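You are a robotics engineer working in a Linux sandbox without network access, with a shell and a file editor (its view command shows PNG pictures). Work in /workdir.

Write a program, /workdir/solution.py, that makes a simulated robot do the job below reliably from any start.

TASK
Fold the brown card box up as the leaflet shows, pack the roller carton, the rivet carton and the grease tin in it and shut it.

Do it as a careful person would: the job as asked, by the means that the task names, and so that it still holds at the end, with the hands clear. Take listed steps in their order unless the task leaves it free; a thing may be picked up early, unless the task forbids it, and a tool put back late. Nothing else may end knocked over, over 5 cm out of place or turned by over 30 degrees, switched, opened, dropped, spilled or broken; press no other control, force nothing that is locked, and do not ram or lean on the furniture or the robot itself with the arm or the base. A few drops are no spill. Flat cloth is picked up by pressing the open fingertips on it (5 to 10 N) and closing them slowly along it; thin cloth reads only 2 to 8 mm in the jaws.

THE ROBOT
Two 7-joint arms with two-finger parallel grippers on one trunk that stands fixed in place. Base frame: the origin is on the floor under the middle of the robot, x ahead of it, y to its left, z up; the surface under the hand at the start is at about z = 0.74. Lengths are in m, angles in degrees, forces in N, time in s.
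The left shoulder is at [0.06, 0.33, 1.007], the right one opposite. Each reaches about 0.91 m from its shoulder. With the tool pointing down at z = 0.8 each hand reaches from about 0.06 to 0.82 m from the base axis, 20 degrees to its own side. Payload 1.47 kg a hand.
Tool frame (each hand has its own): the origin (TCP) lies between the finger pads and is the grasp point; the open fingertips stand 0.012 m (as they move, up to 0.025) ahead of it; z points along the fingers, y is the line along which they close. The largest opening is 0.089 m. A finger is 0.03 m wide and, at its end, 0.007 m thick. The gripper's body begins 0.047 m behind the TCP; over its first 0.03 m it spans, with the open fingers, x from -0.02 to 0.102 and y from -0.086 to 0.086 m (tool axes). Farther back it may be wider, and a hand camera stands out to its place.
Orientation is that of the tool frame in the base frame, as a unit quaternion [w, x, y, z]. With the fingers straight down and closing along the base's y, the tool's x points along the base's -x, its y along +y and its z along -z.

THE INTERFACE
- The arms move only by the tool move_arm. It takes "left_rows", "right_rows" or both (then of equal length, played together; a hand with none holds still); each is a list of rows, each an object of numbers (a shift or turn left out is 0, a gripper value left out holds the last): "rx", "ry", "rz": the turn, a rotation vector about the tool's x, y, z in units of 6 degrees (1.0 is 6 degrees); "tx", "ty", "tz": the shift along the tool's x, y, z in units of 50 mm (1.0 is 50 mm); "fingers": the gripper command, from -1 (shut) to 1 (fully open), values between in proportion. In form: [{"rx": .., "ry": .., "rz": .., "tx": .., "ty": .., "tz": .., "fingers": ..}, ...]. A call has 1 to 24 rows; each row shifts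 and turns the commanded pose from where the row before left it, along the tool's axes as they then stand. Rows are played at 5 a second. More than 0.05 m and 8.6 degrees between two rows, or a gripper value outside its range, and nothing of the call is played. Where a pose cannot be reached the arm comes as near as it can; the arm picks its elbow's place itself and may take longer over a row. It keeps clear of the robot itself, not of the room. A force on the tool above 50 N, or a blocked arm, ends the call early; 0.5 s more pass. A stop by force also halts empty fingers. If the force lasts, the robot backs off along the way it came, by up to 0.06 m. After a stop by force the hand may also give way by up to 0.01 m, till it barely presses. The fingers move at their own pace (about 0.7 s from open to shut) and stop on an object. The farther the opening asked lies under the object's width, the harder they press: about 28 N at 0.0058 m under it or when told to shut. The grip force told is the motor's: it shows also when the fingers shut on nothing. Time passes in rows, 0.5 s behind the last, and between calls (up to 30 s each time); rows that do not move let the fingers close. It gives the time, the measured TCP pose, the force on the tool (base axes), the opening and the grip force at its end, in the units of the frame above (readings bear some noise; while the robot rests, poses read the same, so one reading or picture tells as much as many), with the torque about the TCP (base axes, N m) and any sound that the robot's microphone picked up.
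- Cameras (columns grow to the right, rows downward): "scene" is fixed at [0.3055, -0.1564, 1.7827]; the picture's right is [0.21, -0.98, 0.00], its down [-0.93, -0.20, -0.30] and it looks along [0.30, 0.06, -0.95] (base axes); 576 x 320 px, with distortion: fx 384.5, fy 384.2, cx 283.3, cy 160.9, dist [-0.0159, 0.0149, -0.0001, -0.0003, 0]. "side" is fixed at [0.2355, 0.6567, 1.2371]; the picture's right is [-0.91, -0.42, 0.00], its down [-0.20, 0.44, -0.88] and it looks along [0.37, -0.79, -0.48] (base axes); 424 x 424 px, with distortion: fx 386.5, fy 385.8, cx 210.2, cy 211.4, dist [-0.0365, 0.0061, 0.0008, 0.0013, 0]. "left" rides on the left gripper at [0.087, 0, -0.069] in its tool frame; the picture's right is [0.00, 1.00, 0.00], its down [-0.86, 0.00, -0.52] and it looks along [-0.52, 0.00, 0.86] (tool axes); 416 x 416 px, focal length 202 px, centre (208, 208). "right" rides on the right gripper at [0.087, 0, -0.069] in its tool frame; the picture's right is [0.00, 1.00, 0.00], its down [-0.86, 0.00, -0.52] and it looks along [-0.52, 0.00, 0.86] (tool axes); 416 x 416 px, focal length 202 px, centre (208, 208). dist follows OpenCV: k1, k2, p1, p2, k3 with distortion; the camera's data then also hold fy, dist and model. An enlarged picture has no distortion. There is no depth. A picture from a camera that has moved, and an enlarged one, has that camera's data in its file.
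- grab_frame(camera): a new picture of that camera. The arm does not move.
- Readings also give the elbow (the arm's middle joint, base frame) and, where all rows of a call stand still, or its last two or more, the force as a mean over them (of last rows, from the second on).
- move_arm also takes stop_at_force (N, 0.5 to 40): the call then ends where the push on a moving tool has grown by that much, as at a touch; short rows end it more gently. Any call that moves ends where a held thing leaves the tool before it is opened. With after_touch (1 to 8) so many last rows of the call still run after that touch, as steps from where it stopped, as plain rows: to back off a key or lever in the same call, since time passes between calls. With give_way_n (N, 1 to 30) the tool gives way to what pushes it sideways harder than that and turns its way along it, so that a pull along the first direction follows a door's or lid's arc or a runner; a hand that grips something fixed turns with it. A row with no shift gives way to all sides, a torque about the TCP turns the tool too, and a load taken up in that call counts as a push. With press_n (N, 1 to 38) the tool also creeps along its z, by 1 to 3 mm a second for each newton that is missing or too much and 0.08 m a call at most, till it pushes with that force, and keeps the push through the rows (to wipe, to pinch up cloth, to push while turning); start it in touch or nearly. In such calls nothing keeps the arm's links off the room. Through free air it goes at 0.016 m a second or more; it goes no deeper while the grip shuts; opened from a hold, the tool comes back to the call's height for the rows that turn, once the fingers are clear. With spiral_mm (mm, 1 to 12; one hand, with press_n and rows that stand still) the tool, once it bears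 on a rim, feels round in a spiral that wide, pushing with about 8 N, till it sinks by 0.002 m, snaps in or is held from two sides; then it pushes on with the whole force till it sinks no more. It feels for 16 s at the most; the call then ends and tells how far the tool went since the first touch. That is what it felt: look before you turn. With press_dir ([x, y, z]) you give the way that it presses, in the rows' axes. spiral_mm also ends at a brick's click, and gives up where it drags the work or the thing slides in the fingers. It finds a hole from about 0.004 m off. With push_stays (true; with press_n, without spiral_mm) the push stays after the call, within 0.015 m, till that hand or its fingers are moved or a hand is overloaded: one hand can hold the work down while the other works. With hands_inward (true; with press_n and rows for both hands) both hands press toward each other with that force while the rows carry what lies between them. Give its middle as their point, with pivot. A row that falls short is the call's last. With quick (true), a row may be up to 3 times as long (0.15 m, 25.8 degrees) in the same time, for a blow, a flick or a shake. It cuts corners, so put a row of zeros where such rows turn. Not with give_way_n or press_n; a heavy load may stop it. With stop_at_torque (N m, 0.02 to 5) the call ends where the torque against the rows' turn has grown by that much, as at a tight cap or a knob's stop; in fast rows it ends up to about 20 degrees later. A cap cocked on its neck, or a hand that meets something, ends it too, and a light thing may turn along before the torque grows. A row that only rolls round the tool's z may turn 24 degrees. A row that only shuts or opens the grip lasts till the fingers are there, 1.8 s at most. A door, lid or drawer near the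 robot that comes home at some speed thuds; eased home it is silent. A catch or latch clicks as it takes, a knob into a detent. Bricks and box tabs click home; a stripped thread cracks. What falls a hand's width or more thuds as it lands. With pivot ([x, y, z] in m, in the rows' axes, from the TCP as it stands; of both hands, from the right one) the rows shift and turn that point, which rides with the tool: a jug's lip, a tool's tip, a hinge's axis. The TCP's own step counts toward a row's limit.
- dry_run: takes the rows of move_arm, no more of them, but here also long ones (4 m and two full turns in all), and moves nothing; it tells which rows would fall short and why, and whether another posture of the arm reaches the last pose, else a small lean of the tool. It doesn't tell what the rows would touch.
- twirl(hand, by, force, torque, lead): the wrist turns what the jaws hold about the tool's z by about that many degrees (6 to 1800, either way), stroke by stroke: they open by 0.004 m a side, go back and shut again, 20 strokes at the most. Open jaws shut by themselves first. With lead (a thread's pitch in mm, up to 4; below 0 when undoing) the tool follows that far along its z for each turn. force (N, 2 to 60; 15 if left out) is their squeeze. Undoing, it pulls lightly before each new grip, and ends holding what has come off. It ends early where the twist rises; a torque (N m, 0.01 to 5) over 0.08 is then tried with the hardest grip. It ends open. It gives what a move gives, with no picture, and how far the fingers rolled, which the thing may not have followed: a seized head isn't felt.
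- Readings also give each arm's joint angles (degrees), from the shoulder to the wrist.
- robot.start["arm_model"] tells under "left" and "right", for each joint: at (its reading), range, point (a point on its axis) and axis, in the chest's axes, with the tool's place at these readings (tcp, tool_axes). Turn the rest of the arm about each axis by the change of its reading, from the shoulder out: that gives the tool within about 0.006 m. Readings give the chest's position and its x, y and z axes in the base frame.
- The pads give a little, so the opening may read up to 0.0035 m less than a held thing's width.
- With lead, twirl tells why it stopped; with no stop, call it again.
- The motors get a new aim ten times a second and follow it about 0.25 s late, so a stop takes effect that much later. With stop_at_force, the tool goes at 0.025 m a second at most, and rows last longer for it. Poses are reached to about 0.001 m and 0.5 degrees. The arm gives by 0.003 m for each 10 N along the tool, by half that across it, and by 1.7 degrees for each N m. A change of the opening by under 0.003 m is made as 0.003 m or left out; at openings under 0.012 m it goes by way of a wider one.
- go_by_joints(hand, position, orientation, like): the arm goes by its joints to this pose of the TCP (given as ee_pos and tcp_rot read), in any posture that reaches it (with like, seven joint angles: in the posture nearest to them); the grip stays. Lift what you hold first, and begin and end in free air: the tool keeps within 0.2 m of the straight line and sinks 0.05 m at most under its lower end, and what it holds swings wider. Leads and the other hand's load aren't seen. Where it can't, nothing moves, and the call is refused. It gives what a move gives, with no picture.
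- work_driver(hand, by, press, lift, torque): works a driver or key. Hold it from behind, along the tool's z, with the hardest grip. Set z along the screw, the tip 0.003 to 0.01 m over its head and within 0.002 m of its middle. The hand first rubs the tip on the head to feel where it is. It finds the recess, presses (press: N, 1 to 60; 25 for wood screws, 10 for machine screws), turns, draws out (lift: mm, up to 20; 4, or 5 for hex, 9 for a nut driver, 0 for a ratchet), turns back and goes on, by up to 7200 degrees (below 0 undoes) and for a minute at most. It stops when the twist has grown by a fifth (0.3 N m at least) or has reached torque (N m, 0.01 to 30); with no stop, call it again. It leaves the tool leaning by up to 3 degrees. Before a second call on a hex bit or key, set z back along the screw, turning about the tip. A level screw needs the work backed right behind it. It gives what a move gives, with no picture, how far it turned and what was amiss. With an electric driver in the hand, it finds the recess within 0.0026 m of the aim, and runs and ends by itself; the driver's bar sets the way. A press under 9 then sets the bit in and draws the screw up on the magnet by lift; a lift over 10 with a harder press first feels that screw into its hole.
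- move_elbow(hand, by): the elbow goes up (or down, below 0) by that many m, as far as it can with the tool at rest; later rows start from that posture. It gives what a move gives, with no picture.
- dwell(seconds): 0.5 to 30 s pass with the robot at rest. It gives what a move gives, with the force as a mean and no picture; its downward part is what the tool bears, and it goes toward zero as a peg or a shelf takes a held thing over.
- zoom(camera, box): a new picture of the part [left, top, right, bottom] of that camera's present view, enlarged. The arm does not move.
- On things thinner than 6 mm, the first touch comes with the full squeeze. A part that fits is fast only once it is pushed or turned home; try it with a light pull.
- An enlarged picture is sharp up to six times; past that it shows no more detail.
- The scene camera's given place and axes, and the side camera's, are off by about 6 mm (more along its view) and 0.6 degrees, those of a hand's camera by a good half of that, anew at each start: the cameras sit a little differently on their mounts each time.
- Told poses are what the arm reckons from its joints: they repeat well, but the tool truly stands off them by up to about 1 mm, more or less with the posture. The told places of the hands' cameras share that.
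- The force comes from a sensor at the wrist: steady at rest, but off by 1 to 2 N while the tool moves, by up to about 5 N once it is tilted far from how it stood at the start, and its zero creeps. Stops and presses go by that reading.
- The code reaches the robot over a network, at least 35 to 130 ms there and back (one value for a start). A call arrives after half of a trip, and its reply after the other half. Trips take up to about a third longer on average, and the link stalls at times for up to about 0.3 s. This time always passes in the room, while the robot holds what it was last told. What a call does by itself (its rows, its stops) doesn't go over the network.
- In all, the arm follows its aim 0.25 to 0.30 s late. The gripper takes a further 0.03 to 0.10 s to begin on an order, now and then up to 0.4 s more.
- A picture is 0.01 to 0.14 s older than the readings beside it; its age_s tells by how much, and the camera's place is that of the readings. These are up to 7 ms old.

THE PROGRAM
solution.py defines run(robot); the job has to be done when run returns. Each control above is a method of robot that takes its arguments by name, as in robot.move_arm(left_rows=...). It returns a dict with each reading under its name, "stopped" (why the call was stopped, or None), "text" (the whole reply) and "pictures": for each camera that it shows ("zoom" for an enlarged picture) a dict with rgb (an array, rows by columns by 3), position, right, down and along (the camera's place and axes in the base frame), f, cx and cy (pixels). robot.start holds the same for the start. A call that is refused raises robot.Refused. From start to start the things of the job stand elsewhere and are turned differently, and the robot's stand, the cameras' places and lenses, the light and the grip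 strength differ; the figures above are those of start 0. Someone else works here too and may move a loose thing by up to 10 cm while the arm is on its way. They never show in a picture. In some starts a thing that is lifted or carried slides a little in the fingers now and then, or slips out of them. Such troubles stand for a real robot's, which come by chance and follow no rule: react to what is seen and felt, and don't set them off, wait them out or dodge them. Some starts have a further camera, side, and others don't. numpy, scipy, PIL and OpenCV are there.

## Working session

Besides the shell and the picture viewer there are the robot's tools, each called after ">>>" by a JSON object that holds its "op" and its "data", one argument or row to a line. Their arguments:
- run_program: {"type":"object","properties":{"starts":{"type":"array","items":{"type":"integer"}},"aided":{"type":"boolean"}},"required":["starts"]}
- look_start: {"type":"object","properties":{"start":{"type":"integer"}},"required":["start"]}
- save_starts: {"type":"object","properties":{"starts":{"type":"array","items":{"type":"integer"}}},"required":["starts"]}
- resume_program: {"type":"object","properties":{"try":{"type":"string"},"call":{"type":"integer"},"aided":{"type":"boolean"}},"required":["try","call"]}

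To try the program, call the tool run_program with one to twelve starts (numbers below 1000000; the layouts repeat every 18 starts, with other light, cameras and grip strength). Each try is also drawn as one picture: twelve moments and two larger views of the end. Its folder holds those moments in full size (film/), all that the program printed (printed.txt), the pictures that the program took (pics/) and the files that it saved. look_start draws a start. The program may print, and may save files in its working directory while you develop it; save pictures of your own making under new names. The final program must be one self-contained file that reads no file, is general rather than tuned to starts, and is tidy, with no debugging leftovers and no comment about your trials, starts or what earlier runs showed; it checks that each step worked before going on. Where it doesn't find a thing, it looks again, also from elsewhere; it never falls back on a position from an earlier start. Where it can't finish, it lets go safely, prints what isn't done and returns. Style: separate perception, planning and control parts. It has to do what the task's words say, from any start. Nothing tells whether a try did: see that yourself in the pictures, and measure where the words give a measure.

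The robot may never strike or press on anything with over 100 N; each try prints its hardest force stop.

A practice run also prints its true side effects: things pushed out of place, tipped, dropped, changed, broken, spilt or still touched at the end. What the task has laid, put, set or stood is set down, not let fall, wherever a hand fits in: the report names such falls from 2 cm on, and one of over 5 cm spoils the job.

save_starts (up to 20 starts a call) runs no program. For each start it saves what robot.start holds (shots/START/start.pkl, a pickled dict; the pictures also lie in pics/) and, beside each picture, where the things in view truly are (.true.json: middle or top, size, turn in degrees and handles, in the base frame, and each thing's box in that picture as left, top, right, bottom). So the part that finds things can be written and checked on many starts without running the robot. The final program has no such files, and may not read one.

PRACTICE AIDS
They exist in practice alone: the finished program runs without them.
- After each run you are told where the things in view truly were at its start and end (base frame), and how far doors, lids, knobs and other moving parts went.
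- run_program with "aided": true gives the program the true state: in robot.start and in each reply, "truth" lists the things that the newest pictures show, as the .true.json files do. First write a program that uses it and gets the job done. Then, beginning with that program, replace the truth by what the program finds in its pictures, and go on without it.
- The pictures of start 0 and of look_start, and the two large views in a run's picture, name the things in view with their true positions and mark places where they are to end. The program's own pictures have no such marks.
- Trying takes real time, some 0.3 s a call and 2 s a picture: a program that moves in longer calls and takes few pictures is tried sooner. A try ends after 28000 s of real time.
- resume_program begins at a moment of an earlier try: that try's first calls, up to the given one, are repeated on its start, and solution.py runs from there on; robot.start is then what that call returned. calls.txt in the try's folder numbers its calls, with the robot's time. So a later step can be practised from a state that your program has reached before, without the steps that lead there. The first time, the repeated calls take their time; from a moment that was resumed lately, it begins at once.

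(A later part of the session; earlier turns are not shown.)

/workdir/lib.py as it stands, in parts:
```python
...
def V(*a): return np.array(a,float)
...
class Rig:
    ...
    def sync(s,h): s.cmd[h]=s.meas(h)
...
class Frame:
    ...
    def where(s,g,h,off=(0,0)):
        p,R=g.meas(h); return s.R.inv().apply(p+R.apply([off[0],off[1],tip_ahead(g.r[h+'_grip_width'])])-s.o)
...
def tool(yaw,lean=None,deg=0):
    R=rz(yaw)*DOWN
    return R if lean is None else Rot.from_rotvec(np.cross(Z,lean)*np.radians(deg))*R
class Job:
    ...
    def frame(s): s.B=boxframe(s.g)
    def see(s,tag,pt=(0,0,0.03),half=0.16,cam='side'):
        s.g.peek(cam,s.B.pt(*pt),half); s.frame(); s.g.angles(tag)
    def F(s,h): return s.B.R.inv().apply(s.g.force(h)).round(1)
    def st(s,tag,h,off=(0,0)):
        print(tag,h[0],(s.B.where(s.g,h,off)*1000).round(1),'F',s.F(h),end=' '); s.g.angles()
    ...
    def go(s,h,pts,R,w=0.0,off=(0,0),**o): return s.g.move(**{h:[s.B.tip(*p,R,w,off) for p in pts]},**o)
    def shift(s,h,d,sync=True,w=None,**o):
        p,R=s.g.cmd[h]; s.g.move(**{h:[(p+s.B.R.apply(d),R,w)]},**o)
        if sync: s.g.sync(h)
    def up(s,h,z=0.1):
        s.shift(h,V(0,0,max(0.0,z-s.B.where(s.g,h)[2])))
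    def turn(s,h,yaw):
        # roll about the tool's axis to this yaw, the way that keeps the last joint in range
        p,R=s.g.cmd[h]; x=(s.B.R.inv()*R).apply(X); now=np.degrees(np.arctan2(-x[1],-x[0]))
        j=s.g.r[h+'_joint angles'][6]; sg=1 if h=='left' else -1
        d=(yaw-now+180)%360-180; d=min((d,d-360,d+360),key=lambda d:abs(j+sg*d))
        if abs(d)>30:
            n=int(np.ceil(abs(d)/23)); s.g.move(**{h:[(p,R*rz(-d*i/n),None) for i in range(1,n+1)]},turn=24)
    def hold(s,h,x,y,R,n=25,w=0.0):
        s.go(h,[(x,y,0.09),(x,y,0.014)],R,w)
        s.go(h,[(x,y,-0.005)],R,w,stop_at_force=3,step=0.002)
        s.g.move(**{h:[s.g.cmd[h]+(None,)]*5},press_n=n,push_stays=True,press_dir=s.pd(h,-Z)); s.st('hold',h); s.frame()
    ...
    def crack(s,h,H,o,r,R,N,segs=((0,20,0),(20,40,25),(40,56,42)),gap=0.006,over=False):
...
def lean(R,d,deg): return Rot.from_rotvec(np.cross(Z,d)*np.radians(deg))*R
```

```bash
cd /workdir && ls && cat lib.py && cat stages.py && cat exp.py
```

```text
exp.py
geo.py
lib.py
mont.py
ortho.py
pics
runs
shots
show.py
solution.py
stages.py
start0
table.py
v
import numpy as np, cv2, pickle
from scipy.spatial.transform import Rotation as Rot
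np.set_printoptions(precision=4,suppress=True,linewidth=200)
DOWN=Rot.from_matrix(np.diag([-1.,1,-1]))
def rz(d): return Rot.from_euler('z',d,degrees=True)
def ry(d): return Rot.from_euler('y',d,degrees=True)
def rx(d): return Rot.from_euler('x',d,degrees=True)
def V(*a): return np.array(a,float)
def tip_ahead(w):
    y=0.035465-(0.0889-w)/2
    return 0.059098+np.sqrt(0.055**2-y*y)+0.061-0.150
def gcmd(w): return float(np.clip(w/0.0889*2-1,-1,1))
class Rig:
    def __init__(s,robot):
        s.robot=robot; s.r=robot.start; s.cmd={}; s.w={}
        for h in('left','right'): s.sync(h); s.w[h]=s.r[h+'_grip_width']
        s.truth={}; s.note(robot.start)
    def note(s,r):
        t=r.get('truth')
        if t is None: return
        if isinstance(t,dict): t=t.get('things',[])
        s.seen=[x['name'].replace('brown card box ','') for x in t]
        for x in t: s.truth[x['name'].replace('brown card box ','')]=x
    def meas(s,h):
        q=s.r[h+'_tcp_rot']; return np.array(s.r[h+'_ee_pos']), Rot.from_quat([q[1],q[2],q[3],q[0]])
    def sync(s,h): s.cmd[h]=s.meas(h)
    def force(s,h): return np.array(s.r[h+'_contact_force'])
    def rows(s,h,poses):
        p0,R0=s.cmd[h]; out=[]
        for p,R,w in poses:
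            t=R0.inv().apply(p-p0)/0.05; a=np.degrees((R0.inv()*R).as_rotvec())/6
            row=dict(tx=t[0],ty=t[1],tz=t[2],rx=a[0],ry=a[1],rz=a[2])
            if w is not None: row['fingers']=gcmd(w)
            out.append({k:float(v) for k,v in row.items()}); p0,R0=p,R
        return out
    def dense(s,paths,step,turn):
        n=max(len(p) for p in paths.values())
        cur={h:s.cmd[h] for h in paths}; out={h:[] for h in paths}
        for i in range(n):
            tg={h:p[min(i,len(p)-1)] for h,p in paths.items()}
            k=1
            for h in paths:
                k=max(k,int(np.ceil(np.linalg.norm(tg[h][0]-cur[h][0])/step-1e-6)),int(np.ceil(np.degrees((cur[h][1].inv()*tg[h][1]).magnitude())/turn-1e-6)))
            for h in paths:
                p0,R0=cur[h]; p,R,w=tg[h]; rv=(R0.inv()*R).as_rotvec()
                out[h]+=[(p0+(p-p0)*j/k,R0*Rot.from_rotvec(rv*j/k),w) for j in range(1,k+1)]
                cur[h]=(p,R)
        return out
    def move(s,step=0.04,turn=8,left=None,right=None,**opt):
        paths={h:p for h,p in(('left',left),('right',right)) if p}
        D=s.dense(paths,step,turn); n=len(next(iter(D.values())))
        for i in range(0,n,24):
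            s.r=s.robot.move_arm(**{h+'_rows':s.rows(h,D[h][i:i+24]) for h in D},**opt)
            s.note(s.r)
            for h in D:
                p,R,w=D[h][i:i+24][-1]; s.cmd[h]=(p,R)
                if w is not None: s.w[h]=w
            extra=[l for l in s.r['text'].split('\n') if not l.startswith(('time_s','left_','right_','chest')) and 'joints allow' not in l and 'as much as was asked' not in l and 'stops so far' not in l]
            if extra: print('   >>',s.r['time_s'],' | '.join(extra)[:400])
            if s.r['stopped'] or 'press_n' in opt:
                for h in D: s.sync(h)
            if s.r['stopped']: return s.r['stopped']
        return None
    def look(s,cam='side',box=None):
        g=s.robot.grab_frame(camera=cam) if box is None else s.robot.zoom(camera=cam,box=[float(b) for b in box])
        s.note(g); return next(iter(g['pictures'].values()))
    def peek(s,cam,pt,half):
        c=s.cams[cam]; d=np.array(pt)-c['position']; z=d@c['along']
        u=c['cx']+c['f']*(d@c['right'])/z; v=c['cy']+c['f']*(d@c['down'])/z; k=c['f']*half/z
        H,W=c['rgb'].shape[:2]
        return s.look(cam,[max(0,u-k*W/H),max(0,v-k),min(W,u+k*W/H),min(H,v+k)])
    def angles(s,tag=''):
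        b=s.truth['brown card box']
        print(tag,'t=%.1f'%s.r['time_s'],'box',b['centre'],b['yaw'],b['tilt'],{''.join(w[0] for w in k.split()) if ' ' in k else k:s.truth[k]['now'] for k in s.seen if 'now' in s.truth[k] and abs(s.truth[k]['now'])>0.5})
class Frame:
    def __init__(s,o,yaw): s.o=np.array(o,float); s.R=rz(yaw); s.yaw=yaw
    def pt(s,x,y,z): return s.o+s.R.apply([x,y,z])
    def tip(s,x,y,z,R=DOWN,w=0.0,off=(0,0)):
        Rw=s.R*R
        return (s.pt(x,y,z)-Rw.apply([off[0],off[1],tip_ahead(w)]),Rw,w)
    def where(s,g,h,off=(0,0)):
        p,R=g.meas(h); return s.R.inv().apply(p+R.apply([off[0],off[1],tip_ahead(g.r[h+'_grip_width'])])-s.o)
def boxframe(g):
    b=g.truth['brown card box']; return Frame([b['centre'][0],b['centre'][1],0.74],(b['yaw']+360)%360-180)
Z=V(0,0,1); X=V(1,0,0); Y=V(0,1,0)
def tool(yaw,lean=None,deg=0):
    R=rz(yaw)*DOWN
    return R if lean is None else Rot.from_rotvec(np.cross(Z,lean)*np.radians(deg))*R
class Job:
    floor=0.0015
    def __init__(s,robot):
        s.robot=robot; s.g=Rig(robot); s.g.cams={c:s.g.look(c) for c in('scene','side')}; s.frame()
    def frame(s): s.B=boxframe(s.g)
    def see(s,tag,pt=(0,0,0.03),half=0.16,cam='side'):
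        s.g.peek(cam,s.B.pt(*pt),half); s.frame(); s.g.angles(tag)
    def F(s,h): return s.B.R.inv().apply(s.g.force(h)).round(1)
    def st(s,tag,h,off=(0,0)):
        print(tag,h[0],(s.B.where(s.g,h,off)*1000).round(1),'F',s.F(h),end=' '); s.g.angles()
    def pd(s,h,d): return [float(a) for a in s.g.cmd[h][1].inv().apply(s.B.R.apply(d))]
    def go(s,h,pts,R,w=0.0,off=(0,0),**o): return s.g.move(**{h:[s.B.tip(*p,R,w,off) for p in pts]},**o)
    def shift(s,h,d,sync=True,w=None,**o):
        p,R=s.g.cmd[h]; s.g.move(**{h:[(p+s.B.R.apply(d),R,w)]},**o)
        if sync: s.g.sync(h)
    def up(s,h,z=0.1):
        s.shift(h,V(0,0,max(0.0,z-s.B.where(s.g,h)[2])))
    def turn(s,h,yaw):
        # roll about the tool's axis to this yaw, the way that keeps the last joint in range
        p,R=s.g.cmd[h]; x=(s.B.R.inv()*R).apply(X); now=np.degrees(np.arctan2(-x[1],-x[0]))
        j=s.g.r[h+'_joint angles'][6]; sg=1 if h=='left' else -1
        d=(yaw-now+180)%360-180; d=min((d,d-360,d+360),key=lambda d:abs(j+sg*d))
        if abs(d)>30:
            n=int(np.ceil(abs(d)/23)); s.g.move(**{h:[(p,R*rz(-d*i/n),None) for i in range(1,n+1)]},turn=24)
    def hold(s,h,x,y,R,n=25,w=0.0):
        s.go(h,[(x,y,0.09),(x,y,0.014)],R,w)
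        s.go(h,[(x,y,-0.005)],R,w,stop_at_force=3,step=0.002)
        s.g.move(**{h:[s.g.cmd[h]+(None,)]*5},press_n=n,push_stays=True,press_dir=s.pd(h,-Z)); s.st('hold',h); s.frame()
    def lead(s,R,d): return (0,0.007*np.sign(R.apply(Y)@d))
    def crack(s,h,H,o,r,R,N,segs=((0,20,0),(20,40,25),(40,56,42)),gap=0.006,over=False):
        off=s.lead(R,-o); E=H+o*(r+gap)
        s.go(h,[E+Z*0.09,E+Z*0.012],R,0,off)
        if over: z=-0.003-low(R)
        else:
            s.go(h,[E-Z*0.005],R,0,off,stop_at_force=2,step=0.002)
            z=s.B.where(s.g,h,off)[2]
        s.go(h,[E+Z*z,H+o*(r+0.0005)+Z*z],R,0,off,step=0.003)
        s.g.move(**{h:[s.g.cmd[h]+(None,)]*4},press_n=N,press_dir=s.pd(h,-o)); s.st('pre',h,off)
        rad=lambda a:o*np.cos(np.radians(a))+Z*np.sin(np.radians(a))
        for a0,a1,ad in segs:
            p,Rc=s.g.cmd[h]; n=min(24,int(np.radians(a1-a0)*r/0.0012)+1)
            s.g.move(**{h:[(p+s.B.R.apply(r*(rad(a0+(a1-a0)*i/n)-rad(a0))),Rc,None) for i in range(1,n+1)]},press_n=N,press_dir=s.pd(h,-rad(ad))); s.st(' crack%d'%a1,h,off)
        s.shift(h,o*r*0.7+Z*0.005,step=0.01); s.frame(); s.g.angles('cracked')
    def sweep(s,h,H,o,L,Rf,a0,a1,wait=0,depth=0.013,back=55):
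        def at(a,clear=0):
            R=Rf(a); t=np.radians(a); u=o*np.cos(t)+Z*np.sin(t); n=o*np.sin(t)-Z*np.cos(t)
            P=R.apply(FINGER); C=H+Z*0.0015+n*0.0015
            ax=np.cross(o,Z); up=-R.apply(Z); up=up-ax*(up@ax); up/=np.linalg.norm(up)
            if up@n<0:   # the finger leans over the panel's edge: its flank carries the edge
                f=o-up*(o@up); f/=np.linalg.norm(f)
                T=C+u*L-up*(depth+(P@up).min())-f*(P@f).min()
            else:
                T=C+u*(L-depth)-P[np.argmin(P@n)]
                T=T-ax*((T-H)@ax)
            T=T+o*clear; T[2]=max(T[2],s.floor-low(R))
            return s.B.tip(*T,R,0)
        S=at(a0,0.008)
        s.g.move(**{h:[(S[0]+Z*0.03,S[1],0),S]},step=0.02)
        s.g.move(**{h:[at(a) for a in np.linspace(a0+8,a1,int((a1-a0)/7)+1)]},step=0.008); s.st('swept',h)
        if wait: s.g.r=s.robot.dwell(seconds=wait)
        if back:
            path=[at(a) for a in np.linspace(a1,back,7)[1:]]+[at(back,0.01)]
            path.append((path[-1][0]+Z*0.05,path[-1][1],0))
            s.g.move(**{h:path},step=0.02); s.frame(); s.g.angles('back')
    def ear(s,h,sx,sy,yaw,a1,side=82,z=0.018,r=0.038,wait=4):
        R=tool(yaw); H=V(sx*(0.0866+z/np.tan(np.radians(side))),sy*0.0883,z)
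        def at(a,c=0):
            t=np.radians(a); u=V(-sx*np.sin(t),sy*np.cos(t),0); n=V(sx*np.cos(t),sy*np.sin(t),0)
            P=R.apply(FINGER); k=np.argmin(P@n); sup=-(P@n).min()
            return H+u*r+n*(sup+0.0015+c)+Z*max(0,r*np.sin(t)*np.cos(np.radians(side)))
        s.go(h,[at(0,0.014)+Z*0.07,at(0,0.014)],R)
        s.go(h,[at(a) for a in np.linspace(0,a1,18)],R,step=0.015); s.st('ear',h)
        if wait: s.g.r=s.robot.dwell(seconds=wait)
        s.go(h,[at(a) for a in np.linspace(a1,75,7)[1:]]+[at(75)+Z*0.07],R,step=0.02); s.frame(); s.g.angles('back')
    def slide(s,T,spots,Rs,n=10):
        for h in spots: s.go(h,[(*spots[h],0.09),(*spots[h],0.014)],Rs[h])
        for h in spots: s.go(h,[(*spots[h],-0.005)],Rs[h],stop_at_force=3,step=0.002)
        z={h:s.B.where(s.g,h)[2]-n*0.0003 for h in spots}
        s.g.move(**{h:[s.B.tip(*spots[h],z[h],Rs[h])]*2 for h in spots})
        for h in spots: s.st('pressed',h)
        Fs=[Frame(s.B.o+(T.o-s.B.o)*t,s.B.yaw+(T.yaw-s.B.yaw)*t) for t in np.linspace(0,1,6)[1:]]
        s.g.move(**{h:[F.tip(*spots[h],z[h],Rs[h]) for F in Fs] for h in spots},step=0.008)
        s.frame()
        for h in spots: s.st('slid',h)
        s.g.move(**{h:[T.tip(*spots[h],0.1,Rs[h])] for h in spots}); s.frame(); s.g.angles('up')
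FINGER=np.array([(x*0.0155,y*0.006,-0.004) for x in(1,-1) for y in(1,-1)]+[(x*0.0125,y*0.006,0) for x in(1,-1) for y in(1,-1)]+[(x*0.008,y*0.0125,-0.008) for x in(1,-1) for y in(1,-1)])
def low(R): return R.apply(FINGER)[:,2].min()
def lean(R,d,deg): return Rot.from_rotvec(np.cross(Z,d)*np.radians(deg))*R
def s_slide(j,edge=0.42,y=-0.085):
    j.turn('right',90); j.turn('left',-90)
    j.slide(Frame([edge+0.095,y,0.74],0),dict(left=(0,0.04),right=(0,-0.23)),dict(left=tool(-90,Y,15),right=tool(90,-Y,10)))
    j.see('slid')
def s_sides(j):
    j.hold('left',0.0,0.03,tool(-90,Y,28),28)
    for sx in(-1,1):
        o=X*sx; H=V(sx*0.0866,0.012,0); R0=tool(90,-Y,15)
        j.go('right',[(sx*0.12,-0.06,0.11)],R0)
        j.crack('right',H,o,0.053,lean(R0,-o,4),15,over=sx<0)
        j.sweep('right',H,o,0.053,lambda a:lean(R0,o,np.interp(a,[50,110],[0,15])),15,135,wait=15)
        j.go('right',[(sx*0.1,-0.08,0.12)],R0)
        j.see('side',cam='scene')
    j.up('left',0.12); j.see('sides')
def s_ears(j):
    for h,k,sy in(('left','right',1),('right','left',-1)):
        j.go(h,[(0,sy*0.16,0.13)],j.B.R.inv()*j.g.cmd[h][1]); j.go(h,[(0,sy*0.16,0.13)],tool(-90*sy) if sy>0 else tool(0)); j.turn(h,0)
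        j.go(k,[(0,-sy*0.12,0.13)],tool(90) if sy>0 else tool(0)); j.turn(k,0)
        j.hold(k,0.0,-sy*0.04,tool(0,-Y*sy,25),12)
        for sx in(-1,1): j.ear(h,sx,sy,0,160)
        j.go(h,[(0,sy*0.16,0.13)],tool(0)); j.up(k,0.12); j.see('ears',cam='scene')
    j.see('ears')
def run(robot):
    j=Job(robot); g=j.g; h='right'
    def both(t):
        j.st(t,'right'); j.st('   ','left')
    both('start')
    j.g.move(right=[g.cmd[h]+(None,)]*4,press_n=15,press_dir=j.pd(h,X)); both('pre')
    for i in range(6):
        p,R=g.cmd[h]
        j.g.move(right=[(p+Z*0.0012*k,R,None) for k in (1,2)],press_n=15,press_dir=j.pd(h,X)); both('up')
```

View /workdir/start0/pics/000_scene.png

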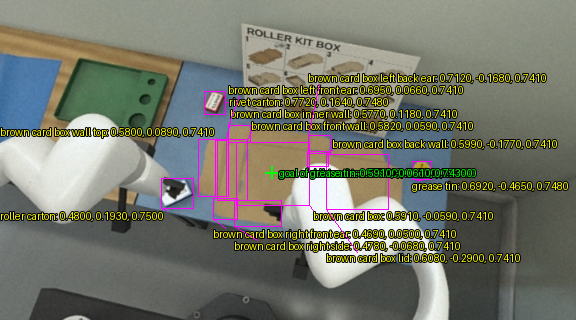

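View /workdir/start0/pics/000_side.png

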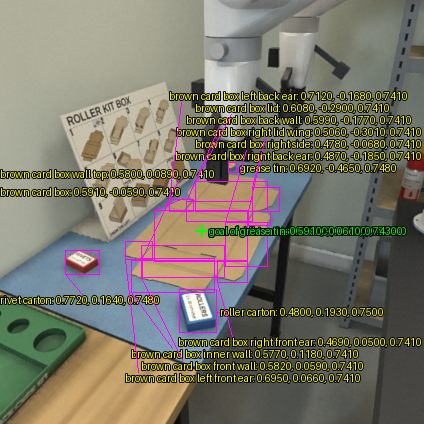

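```bash
cd /workdir && ls runs && cat runs/012*/printed.txt | cut -c1-330 | head -40; echo; head -30 runs/011*/printed.txt | cut -c1-260; echo; cat runs/009*/printed.txt | cut -c1-220 | head -40
```

```text
002_start0
003_start0
004_start0
005_start0
006_start0
007_start0
008_start0
009_start0
010_start0
011_start0
012_start0
start r [-146.7   12.     0.7] F [-0.3  0.9 -0.2]  t=33.5 box [0.542, -0.084, 0.741] -179.0 0 {}
    l [ 0.8 30.1  9.5] F [-6.7  6.3 27.2]  t=33.5 box [0.542, -0.084, 0.741] -179.0 0 {}
   >> 34.8 stopped in row 3 (left hand): the force on the tool passed its limit at 50 N (the readings are from after the stop); the commanded pose is now the measured one
pre r [-144.9   12.9    0.9] F [-0.2  0.2 -0.2]  t=34.8 box [0.545, -0.085, 0.741] -179.0 0 {}
    l [ 1.1 30.4  9.9] F [-1.6  2.4  5.4]  t=34.8 box [0.545, -0.085, 0.741] -179.0 0 {}
up r [-134.    12.1    2.8] F [-2.7  0.4  0. ]  t=35.8 box [0.554, -0.085, 0.741] -179.0 0 {}
    l [ 2.  30.3 10. ] F [0.5 0.4 2.5]  t=35.8 box [0.554, -0.085, 0.741] -179.0 0 {}
up r [-126.1   12.1    5.3] F [-2.2  0.2 -0.7]  t=36.9 box [0.562, -0.084, 0.741] -179.0 0 {}
    l [ 2.  30.5 10. ] F [0.7 0.8 2.9]  t=36.9 box [0.562, -0.084, 0.741] -179.0 0 {}
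up r [-118.1   13.1    7.9] F [-0.6  0.5  0.1]  t=37.9 box [0.565, -0.084, 0.741] -179.0 0 {}
    l [ 1.9 30.4 10. ] F [0.7 0.9 3.3]  t=37.9 box [0.565, -0.084, 0.741] -179.0 0 {}
up r [-106.1   12.2   10.5] F [-0.4  0.6  0.2]  t=39.0 box [0.565, -0.084, 0.741] -179.0 0 {}
    l [ 1.9 30.4 10. ] F [0.6 0.7 3.2]  t=39.0 box [0.565, -0.084, 0.741] -179.0 0 {}
up r [-94.7  12.4  12.8] F [-0.2  0.8  0.1]  t=40.0 box [0.565, -0.084, 0.741] -179.0 0 {}
    l [ 1.9 30.4 10. ] F [0.3 0.8 3.4]  t=40.0 box [0.565, -0.084, 0.741] -179.0 0 {}
up r [-82.7  12.   14.8] F [-0.7  1.  -0.1]  t=41.1 box [0.565, -0.084, 0.741] -179.0 0 {}
    l [ 1.9 30.4 10. ] F [0.3 0.9 3.3]  t=41.1 box [0.565, -0.084, 0.741] -179.0 0 {}

pressed l [-0.1 39.5  6.8] F [-1.3  1.5  4.9]  t=16.9 box [0.591, -0.059, 0.741] -176.0 0 {}
pressed r [  -0.4 -230.7    5. ] F [-2.2  0.6  5.3]  t=16.9 box [0.591, -0.059, 0.741] -176.0 0 {}
slid l [-24.4  38.    6.7] F [2.1 2.4 7.4]  t=20.6 box [0.541, -0.082, 0.741] -179.0 0 {}
slid r [ -28.8 -232.2    5. ] F [1.8 1.4 7.2]  t=20.6 box [0.541, -0.082, 0.741] -179.0 0 {}
up t=22.0 box [0.54, -0.082, 0.742] -179.0 0 {}
slid t=22.0 box [0.54, -0.082, 0.742] -179.0 0 {}
hold l [ 2.4 28.4  9.5] F [-7.1  6.8 27.5]  t=26.8 box [0.542, -0.084, 0.741] -179.0 0 {}
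pre r [-134.    11.9   -0.7] F [-11.3  -1.2   3.5]  t=35.0 box [0.547, -0.085, 0.741] -179.0 0 {}
   >> 36.2 stops so far: 1, the hardest at 50 N | stopped in row 3 (left hand): the force on the tool passed its limit at 50 N (the readings are from after the stop); the commanded pose is now the measured one
 crack20 r [-131.9   11.5   -0.6] F [-1.2  0.8  0. ]  t=36.2 box [0.55, -0.084, 0.741] -178.0 0 {}
   >> 40.0 stops so far: 1, the hardest at 50 N
 crack40 r [-116.8   11.9   -2.1] F [-17.5   0.   -5.7]  t=40.0 box [0.565, -0.085, 0.741] -179.0 0 {}
   >> 43.3 stops so far: 1, the hardest at 50 N
 crack56 r [-116.7   11.8   -2.4] F [-31.1   1.2 -12.3]  t=43.3 box [0.565, -0.085, 0.741] -179.0 0 {}
   >> 44.7 stops so far: 1, the hardest at 50 N
cracked t=44.7 box [0.572, -0.085, 0.741] -179.0 0 {'rs': 1.2}
   >> 46.0 stops so far: 1, the hardest at 50 N
   >> 50.8 stops so far: 1, the hardest at 50 N
swept r [-65.7  11.7  32.2] F [0.1 0.8 0. ]  t=50.8 box [0.572, -0.085, 0.741] -179.0 0 {'rs': 1.2}
   >> 69.2 stops so far: 1, the hardest at 50 N
back t=69.2 box [0.572, -0.085, 0.741] -179.0 0 {'rs': 1.2}
   >> 70.5 stops so far: 1, the hardest at 50 N
side t=70.5 box [0.572, -0.085, 0.741] -179.0 0 {'rs': 1.2}
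   >> 73.2 stops so far: 1, the hardest at 50 N
   >> 75.0 stops so far: 1, the hardest at 50 N
   >> 76.8 stops so far: 1, the hardest at 50 N
   >> 78.0 stops so far: 1, the hardest at 50 N
   >> 79.5 stops so far: 1, the hardest at 50 N
pre r [118.6  12.    3.3] F [0.  1.4 0. ]  t=79.5 box [0.552, -0.087, 0.741] -177.0 0 {'rs': 1.1}
   >> 83.3 stops so far: 1, the hardest at 50 N

hold l [53.5 17.7  8.7] F [-8.7  6.7 27.9]  t=13.9 box [0.594, -0.061, 0.741] -176.0 0 {}
pre r [-134.2   -0.3   -0.6] F [-11.5  -1.7   5.6]  t=21.1 box [0.598, -0.062, 0.741] -176.0 0 {}
 crack20 r [-126.1   -1.9   11.9] F [-14.4  -2.5  -1. ]  t=24.9 box [0.604, -0.062, 0.741] -175.0 0 {'rs': 13.9}
 crack40 r [-115.    -1.7   32. ] F [-13.5  -3.6   4.9]  t=28.8 box [0.605, -0.061, 0.741] -175.0 0 {'rs': 38.8}
 crack56 r [-98.9  -1.   45.6] F [-10.1  -3.9  10.2]  t=32.0 box [0.605, -0.061, 0.741] -176.0 0 {'rs': 61.9}
cracked t=33.6 box [0.605, -0.061, 0.741] -176.0 0 {'rs': 27.6}
swept r [-70.   -0.3  40.6] F [-3.8  0.6 -0.6]  t=40.1 box [0.605, -0.061, 0.741] -175.0 0 {'rs': 113.1}
back t=43.1 box [0.605, -0.061, 0.741] -175.0 0 {'rs': 56.3}
near t=43.1 box [0.605, -0.061, 0.741] -175.0 0 {'rs': 56.3}
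hold l [-42.8  18.6   8.7] F [-8.6  7.5 29.5]  t=51.8 box [0.599, -0.062, 0.741] -175.0 0 {'rs': 56.1}
far0 t=54.4 box [0.6, -0.062, 0.741] -175.0 0 {'rs': 56.0}
   >> 56.0 right hand out of reach, approached as far as the arm can: row 3 (row 3: the arm is stretched; short by 0.008 m and 0.0 degrees)
   >> 63.7 right hand out of reach, approached as far as the arm can: row 21 (row 21: the arm is stretched; short by 0.003 m and 0.0 degrees)
   >> 66.0 right hand out of reach, approached as far as the arm can: row 8 (row 8: the arm is stretched; short by 0.003 m and 0.0 degrees)
pre r [116.7 -47.6 139.4] F [ 0.3  0.5 -0.4]  t=67.5 box [0.601, -0.063, 0.741] -175.0 0 {'rs': 56.0}
   >> 68.5 right hand out of reach, approached as far as the arm can: row 2 (row 2: joint 4 at its end (1 is at the shoulder); short by 0.0 m and 0.0 degrees)
 crack20 r [111.8 -47.7 141.5] F [ 0.8  0.2 -0.5]  t=68.5 box [0.601, -0.063, 0.741] -175.0 0 {'rs': 56.0}
   >> 69.4 right hand out of reach, approached as far as the arm can: row 1 (row 1: joint 4 at its end (1 is at the shoulder); short by 0.001 m and 0.0 degrees)
 crack40 r [111.4 -47.6 141.7] F [ 0.5  0.7 -0.3]  t=69.4 box [0.601, -0.063, 0.741] -175.0 0 {'rs': 56.0}
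   >> 70.4 right hand out of reach, approached as far as the arm can: row 1 (row 1: joint 4 at its end (1 is at the shoulder); short by 0.001 m and 0.0 degrees)
 crack56 r [111.3 -46.6 142. ] F [-0.   0.8  0.1]  t=70.4 box [0.601, -0.063, 0.741] -175.0 0 {'rs': 56.0}
   >> 71.8 right hand out of reach, approached as far as the arm can: row 3 (row 3: the arm is stretched; short by 0.006 m and 0.0 degrees)
cracked t=71.8 box [0.601, -0.063, 0.741] -175.0 0 {'rs': 56.0}
   >> 72.9 right hand out of reach, approached as far as the arm can: row 1 (row 1: the arm is stretched; short by 0.007 m and 1.0 degrees)
swept r [ 44.7 -45.3 143.7] F [-0.   0.6 -0.1]  t=77.7 box [0.601, -0.063, 0.741] -175.0 0 {'rs': 56.0}
back t=80.8 box [0.601, -0.063, 0.741] -175.0 0 {'rs': 56.0}
far t=80.8 box [0.601, -0.063, 0.741] -175.0 0 {'rs': 56.0}
```

```bash
cd /workdir && head -24 runs/011*/calls.txt | cut -c1-150; cat > exp.py <<'E'
def hold2(j,h,x,y,R,n):
    j.go(h,[(x,y,0.09),(x,y,0.014)],R)
    j.go(h,[(x,y,-0.005)],R,stop_at_force=3,step=0.002)
    j.shift(h,-Z*n*0.0003,sync=False,step=0.003); j.st('hold2',h); j.frame()
def run(robot):
    j=Job(robot); g=j.g; h='right'
    R0=tool(90,-Y,12); o=-X; H=V(-0.0866,0.012,0)
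    for name,R,n,servo,x in(('a',tool(-90,Y,28),28,0,0),('b',tool(-90,Y,20),28,1,0.03),('c',tool(180,Y,25),28,1,0.0),('d',tool(180,Y,25),35,0,0.0)):
        print('==',name)
        j.go('right',[(-0.12,-0.06,0.11)],R0)
        if name=='c': j.go('left',[(0,0.1,0.12)],tool(-90)); j.turn('left',180)
        if servo: j.hold('left',x,0.012,R,n)
        else: hold2(j,'left',x,0.012,R,n)
        j.crack('right',H,o,0.053,lean(R0,-o,4),15,segs=((0,12,0),),over=j.B.o[0]<0.553)
        j.st('  holder','left')
        j.up('right',0.1); j.up('left',0.1); g.sync('left'); j.see('end')
E
cat lib.py stages.py exp.py > solution.py
```

```text
1 0.1 s grab_frame
2 0.2 s grab_frame
3 3.2 s move_arm
4 6.3 s move_arm
5 9.1 s move_arm
6 11.9 s move_arm
7 13.9 s move_arm
8 15.9 s move_arm
9 16.9 s move_arm
10 20.6 s move_arm
11 22.0 s move_arm
12 22.1 s zoom
13 23.7 s move_arm
14 25.1 s move_arm
15 26.8 s move_arm
16 29.2 s move_arm
17 31.7 s move_arm
18 33.5 s move_arm
19 35.0 s move_arm
20 36.2 s move_arm
21 40.0 s move_arm
22 43.3 s move_arm
23 44.7 s move_arm
24 46.0 s move_arm
```

>>> {"op": "resume_program", "data": {
  "try": "011_start0",
  "call": 12,
  "aided": true
}}

```text
start 0: the program ran to its end; ended at 106 s after 55 calls; force stops 1, the hardest at 50 N; side effects: none; picture: runs/013_start0/film.png
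truly, at the start (base frame, m): brown card box middle [0.591, -0.059, 0.741], turned -176.0 degrees; roller carton middle [0.48, 0.193, 0.75], turned 129.0 degrees; brown card box inside top [0.591, -0.061, 0.743], turned -176.0 degrees; rivet carton middle [0.772, 0.164, 0.748], turned 171.0 degrees; grease tin middle [0.692, -0.465, 0.748], turned -8.0 degrees; brown card box right back ear middle [0.487, -0.185, 0.741], turned to 0.0 degrees (shut 90.0, open 0.0); brown card box right front ear middle [0.469, 0.05, 0.741], turned to -0.0 degrees (shut 90.0, open 0.0); brown card box inner wall middle [0.577, 0.118, 0.741], turned to -0.0 degrees (shut 90.0, open 0.0); brown card box right side middle [0.478, -0.068, 0.741], turned to 0.0 degrees (shut 90.0, open 0.0); brown card box wall top middle [0.58, 0.089, 0.741], turned to -0.0 degrees (shut 90.0, open 0.0); brown card box front wall middle [0.582, 0.059, 0.741], turned to -0.0 degrees (shut 90.0, open 0.0); brown card box right lid wing middle [0.506, -0.301, 0.741], turned to 0.0 degrees (shut 90.0, open 0.0); brown card box back wall middle [0.599, -0.177, 0.741], turned to -0.0 degrees (shut 90.0, open 0.0); brown card box lid middle [0.608, -0.29, 0.741], turned to 0.0 degrees (shut 90.0, open 0.0); brown card box left front ear middle [0.695, 0.066, 0.741], turned to -0.0 degrees (shut 90.0, open 0.0); brown card box left back ear middle [0.712, -0.168, 0.741], turned to 0.0 degrees (shut 90.0, open 0.0)
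truly, at the end (base frame, m): brown card box middle [0.603, -0.088, 0.741], turned -179.0 degrees; roller carton middle [0.48, 0.193, 0.75], turned 129.0 degrees; brown card box inside top [0.603, -0.09, 0.743], turned -179.0 degrees; rivet carton middle [0.772, 0.164, 0.748], turned 171.0 degrees; grease tin middle [0.693, -0.466, 0.748], turned -9.0 degrees; brown card box right side middle [0.49, -0.091, 0.742], turned to 0.0 degrees (shut 90.0, open 0.0); brown card box front wall middle [0.6, 0.03, 0.742], turned to 0.0 degrees (shut 90.0, open 0.0); brown card box right front ear middle [0.487, 0.027, 0.742], turned to 0.0 degrees (shut 90.0, open 0.0); brown card box wall top middle [0.6, 0.06, 0.742], turned to -0.0 degrees (shut 90.0, open 0.0); brown card box right back ear middle [0.493, -0.208, 0.742], turned to 0.1 degrees (shut 90.0, open 0.0); brown card box left side middle [0.716, -0.086, 0.742], turned to 0.2 degrees (shut 90.0, open 0.0); brown card box back wall middle [0.606, -0.206, 0.742], turned to 0.0 degrees (shut 90.0, open 0.0); brown card box inner wall middle [0.599, 0.089, 0.742], turned to -0.0 degrees (shut 90.0, open 0.0); brown card box left front ear middle [0.713, 0.032, 0.742], turned to 0.1 degrees (shut 90.0, open 0.0); brown card box left back ear middle [0.719, -0.203, 0.742], turned to 0.2 degrees (shut 90.0, open 0.0); leaflet middle [0.832, -0.14, 0.887], turned -90.0 degrees
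truly, parts that move: brown card box right back ear turns from 90 (shut) to 0 (open) degrees: 0 at the start, 0 to 0.1 on the way, 0.1 at the end; brown card box right front ear turns from 90 (shut) to 0 (open) degrees: -0 at the start, -0 to -0 on the way, 0 at the end; brown card box inner wall turns from 90 (shut) to 0 (open) degrees: -0 at the start, -0 to -0 on the way, -0 at the end; brown card box right side turns from 90 (shut) to 0 (open) degrees: 0 at the start, 0 to 4.8 on the way, 0 at the end; brown card box wall top turns from 90 (shut) to 0 (open) degrees: -0 at the start, -0 to -0 on the way, -0 at the end; brown card box front wall turns from 90 (shut) to 0 (open) degrees: -0 at the start, -0 to 0.1 on the way, 0 at the end; brown card box right lid wing turns from 90 (shut) to 0 (open) degrees: 0 at the start, 0 to 0.1 on the way, 0.1 at the end; brown card box back wall turns from 90 (shut) to 0 (open) degrees: -0 at the start, -0 to 0.1 on the way, 0 at the end
== a
hold2 l [ 1.6 11.   9.6] F [-2.1  1.7 11.5]  t=28.1 box [0.541, -0.083, 0.741] -179.0 0 {}
pre r [-131.5   12.1   -1.7] F [-8.   0.   2.1]  t=32.9 box [0.548, -0.083, 0.741] -179.0 0 {}
 crack12 r [-110.7   11.1    8.9] F [-5.8  0.5 -1.3]  t=35.5 box [0.567, -0.082, 0.741] -178.0 0 {'rs': 4.8}
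cracked t=37.0 box [0.567, -0.082, 0.741] -178.0 0 {'rs': 0.6}
  holder l [-21.1  12.5   9.8] F [2.3 1.2 9.6]  t=37.0 box [0.567, -0.082, 0.741] -178.0 0 {'rs': 0.6}
end t=39.5 box [0.566, -0.082, 0.741] -178.0 0 {'rs': 0.6}
== b
hold l [33.4  9.2  7.4] F [-8.2  6.8 26.9]  t=45.8 box [0.568, -0.084, 0.741] -178.0 0 {'rs': 0.6}
pre r [-143.1   11.9   -5.8] F [-15.9  -1.4   7.8]  t=53.2 box [0.571, -0.084, 0.741] -178.0 0 {}
 crack12 r [-142.8   11.5   -2.4] F [-14.4   1.8  -6.6]  t=55.9 box [0.572, -0.085, 0.741] -178.0 0 {'rs': 3.4}
cracked t=57.3 box [0.572, -0.085, 0.741] -178.0 0 {'rs': 0.9}
  holder l [31.  11.2  7.5] F [-3.5  4.6 27.5]  t=57.3 box [0.572, -0.085, 0.741] -178.0 0 {'rs': 0.9}
end t=60.0 box [0.571, -0.084, 0.741] -178.0 0 {'rs': 0.9}
== c
hold l [3.2 9.4 3.2] F [-5.9  6.  27.1]  t=72.1 box [0.574, -0.086, 0.741] -178.0 0 {'rs': 0.9}
pre r [-135.3   11.5    2.3] F [-12.5  -1.3   6.2]  t=79.2 box [0.577, -0.087, 0.741] -178.0 0 {}
   >> 80.4 stopped in row 3 (left hand): the force on the tool passed its limit at 50 N (the readings are from after the stop); the commanded pose is now the measured one
 crack12 r [-134.    11.3    2.6] F [-0.4  0.6  0.2]  t=80.4 box [0.58, -0.087, 0.741] -178.0 0 {}
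cracked t=81.8 box [0.58, -0.087, 0.741] -178.0 0 {}
  holder l [-1.  12.4  4.5] F [0.8 0.9 3.5]  t=81.8 box [0.58, -0.087, 0.741] -178.0 0 {}
end t=84.3 box [0.58, -0.087, 0.741] -178.0 0 {}
== d
hold2 l [ 1.8 10.   3.6] F [-4.   3.9 14.8]  t=91.6 box [0.581, -0.088, 0.741] -178.0 0 {}
pre r [-124.9   12.7    2.5] F [-3.1  1.   0.9]  t=99.4 box [0.595, -0.088, 0.741] -179.0 0 {}
 crack12 r [-75.9  12.   13.7] F [-0.3  0.6  0.1]  t=102.0 box [0.603, -0.088, 0.741] -179.0 0 {}
cracked t=103.5 box [0.603, -0.088, 0.741] -179.0 0 {}
  holder l [-21.   11.5   4.5] F [1.  0.8 3.5]  t=103.5 box [0.603, -0.088, 0.741] -179.0 0 {}
end t=106.2 box [0.603, -0.088, 0.741] -179.0 0 {}
```

```bash
cd /workdir && cat > exp.py <<'E'
def hold2(j,h,x,y,R,n):
    j.go(h,[(x,y,0.09),(x,y,0.014)],R); f0=j.F(h)
    j.go(h,[(x,y,-0.005)],R,stop_at_force=3,step=0.002)
    p0=j.g.cmd[h][0][2]
    for i in range(3):
        f=j.F(h)[2]-f0[2]
        if f>n-1.5: break
        j.shift(h,-Z*(n-f)*(0.0004 if i==0 else 0.0005),sync=False,step=0.004); print('  depth %.1f'%((p0-j.g.cmd[h][0][2])*1000),j.F(h)-f0,(j.B.where(j.g,h)*1000).round(1))
    j.frame()
def run(robot):
    j=Job(robot); g=j.g; h='right'
    R0=tool(90,-Y,12); o=-X; H=V(-0.0866,0.012,0)
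    for name,R,n,x in(('a',tool(-90,Y,28),30,0),('b',tool(-90,Y,15),30,0.03),('c',tool(180,Y,25),30,0.0)):
        print('==',name)
        j.go('right',[(-0.12,-0.06,0.11)],R0)
        if name=='c': j.go('left',[(0,0.1,0.12)],tool(-90)); j.turn('left',180)
        hold2(j,'left',x,0.012,R,n)
        j.crack('right',H,o,0.053,lean(R0,-o,4),14,segs=((0,12,0),),over=j.B.o[0]<0.550)
        j.st('  holder','left')
        j.up('right',0.1); j.up('left',0.1); g.sync('left'); j.see('end')
E
cat lib.py stages.py exp.py > solution.py
```

```text
(no output)
```

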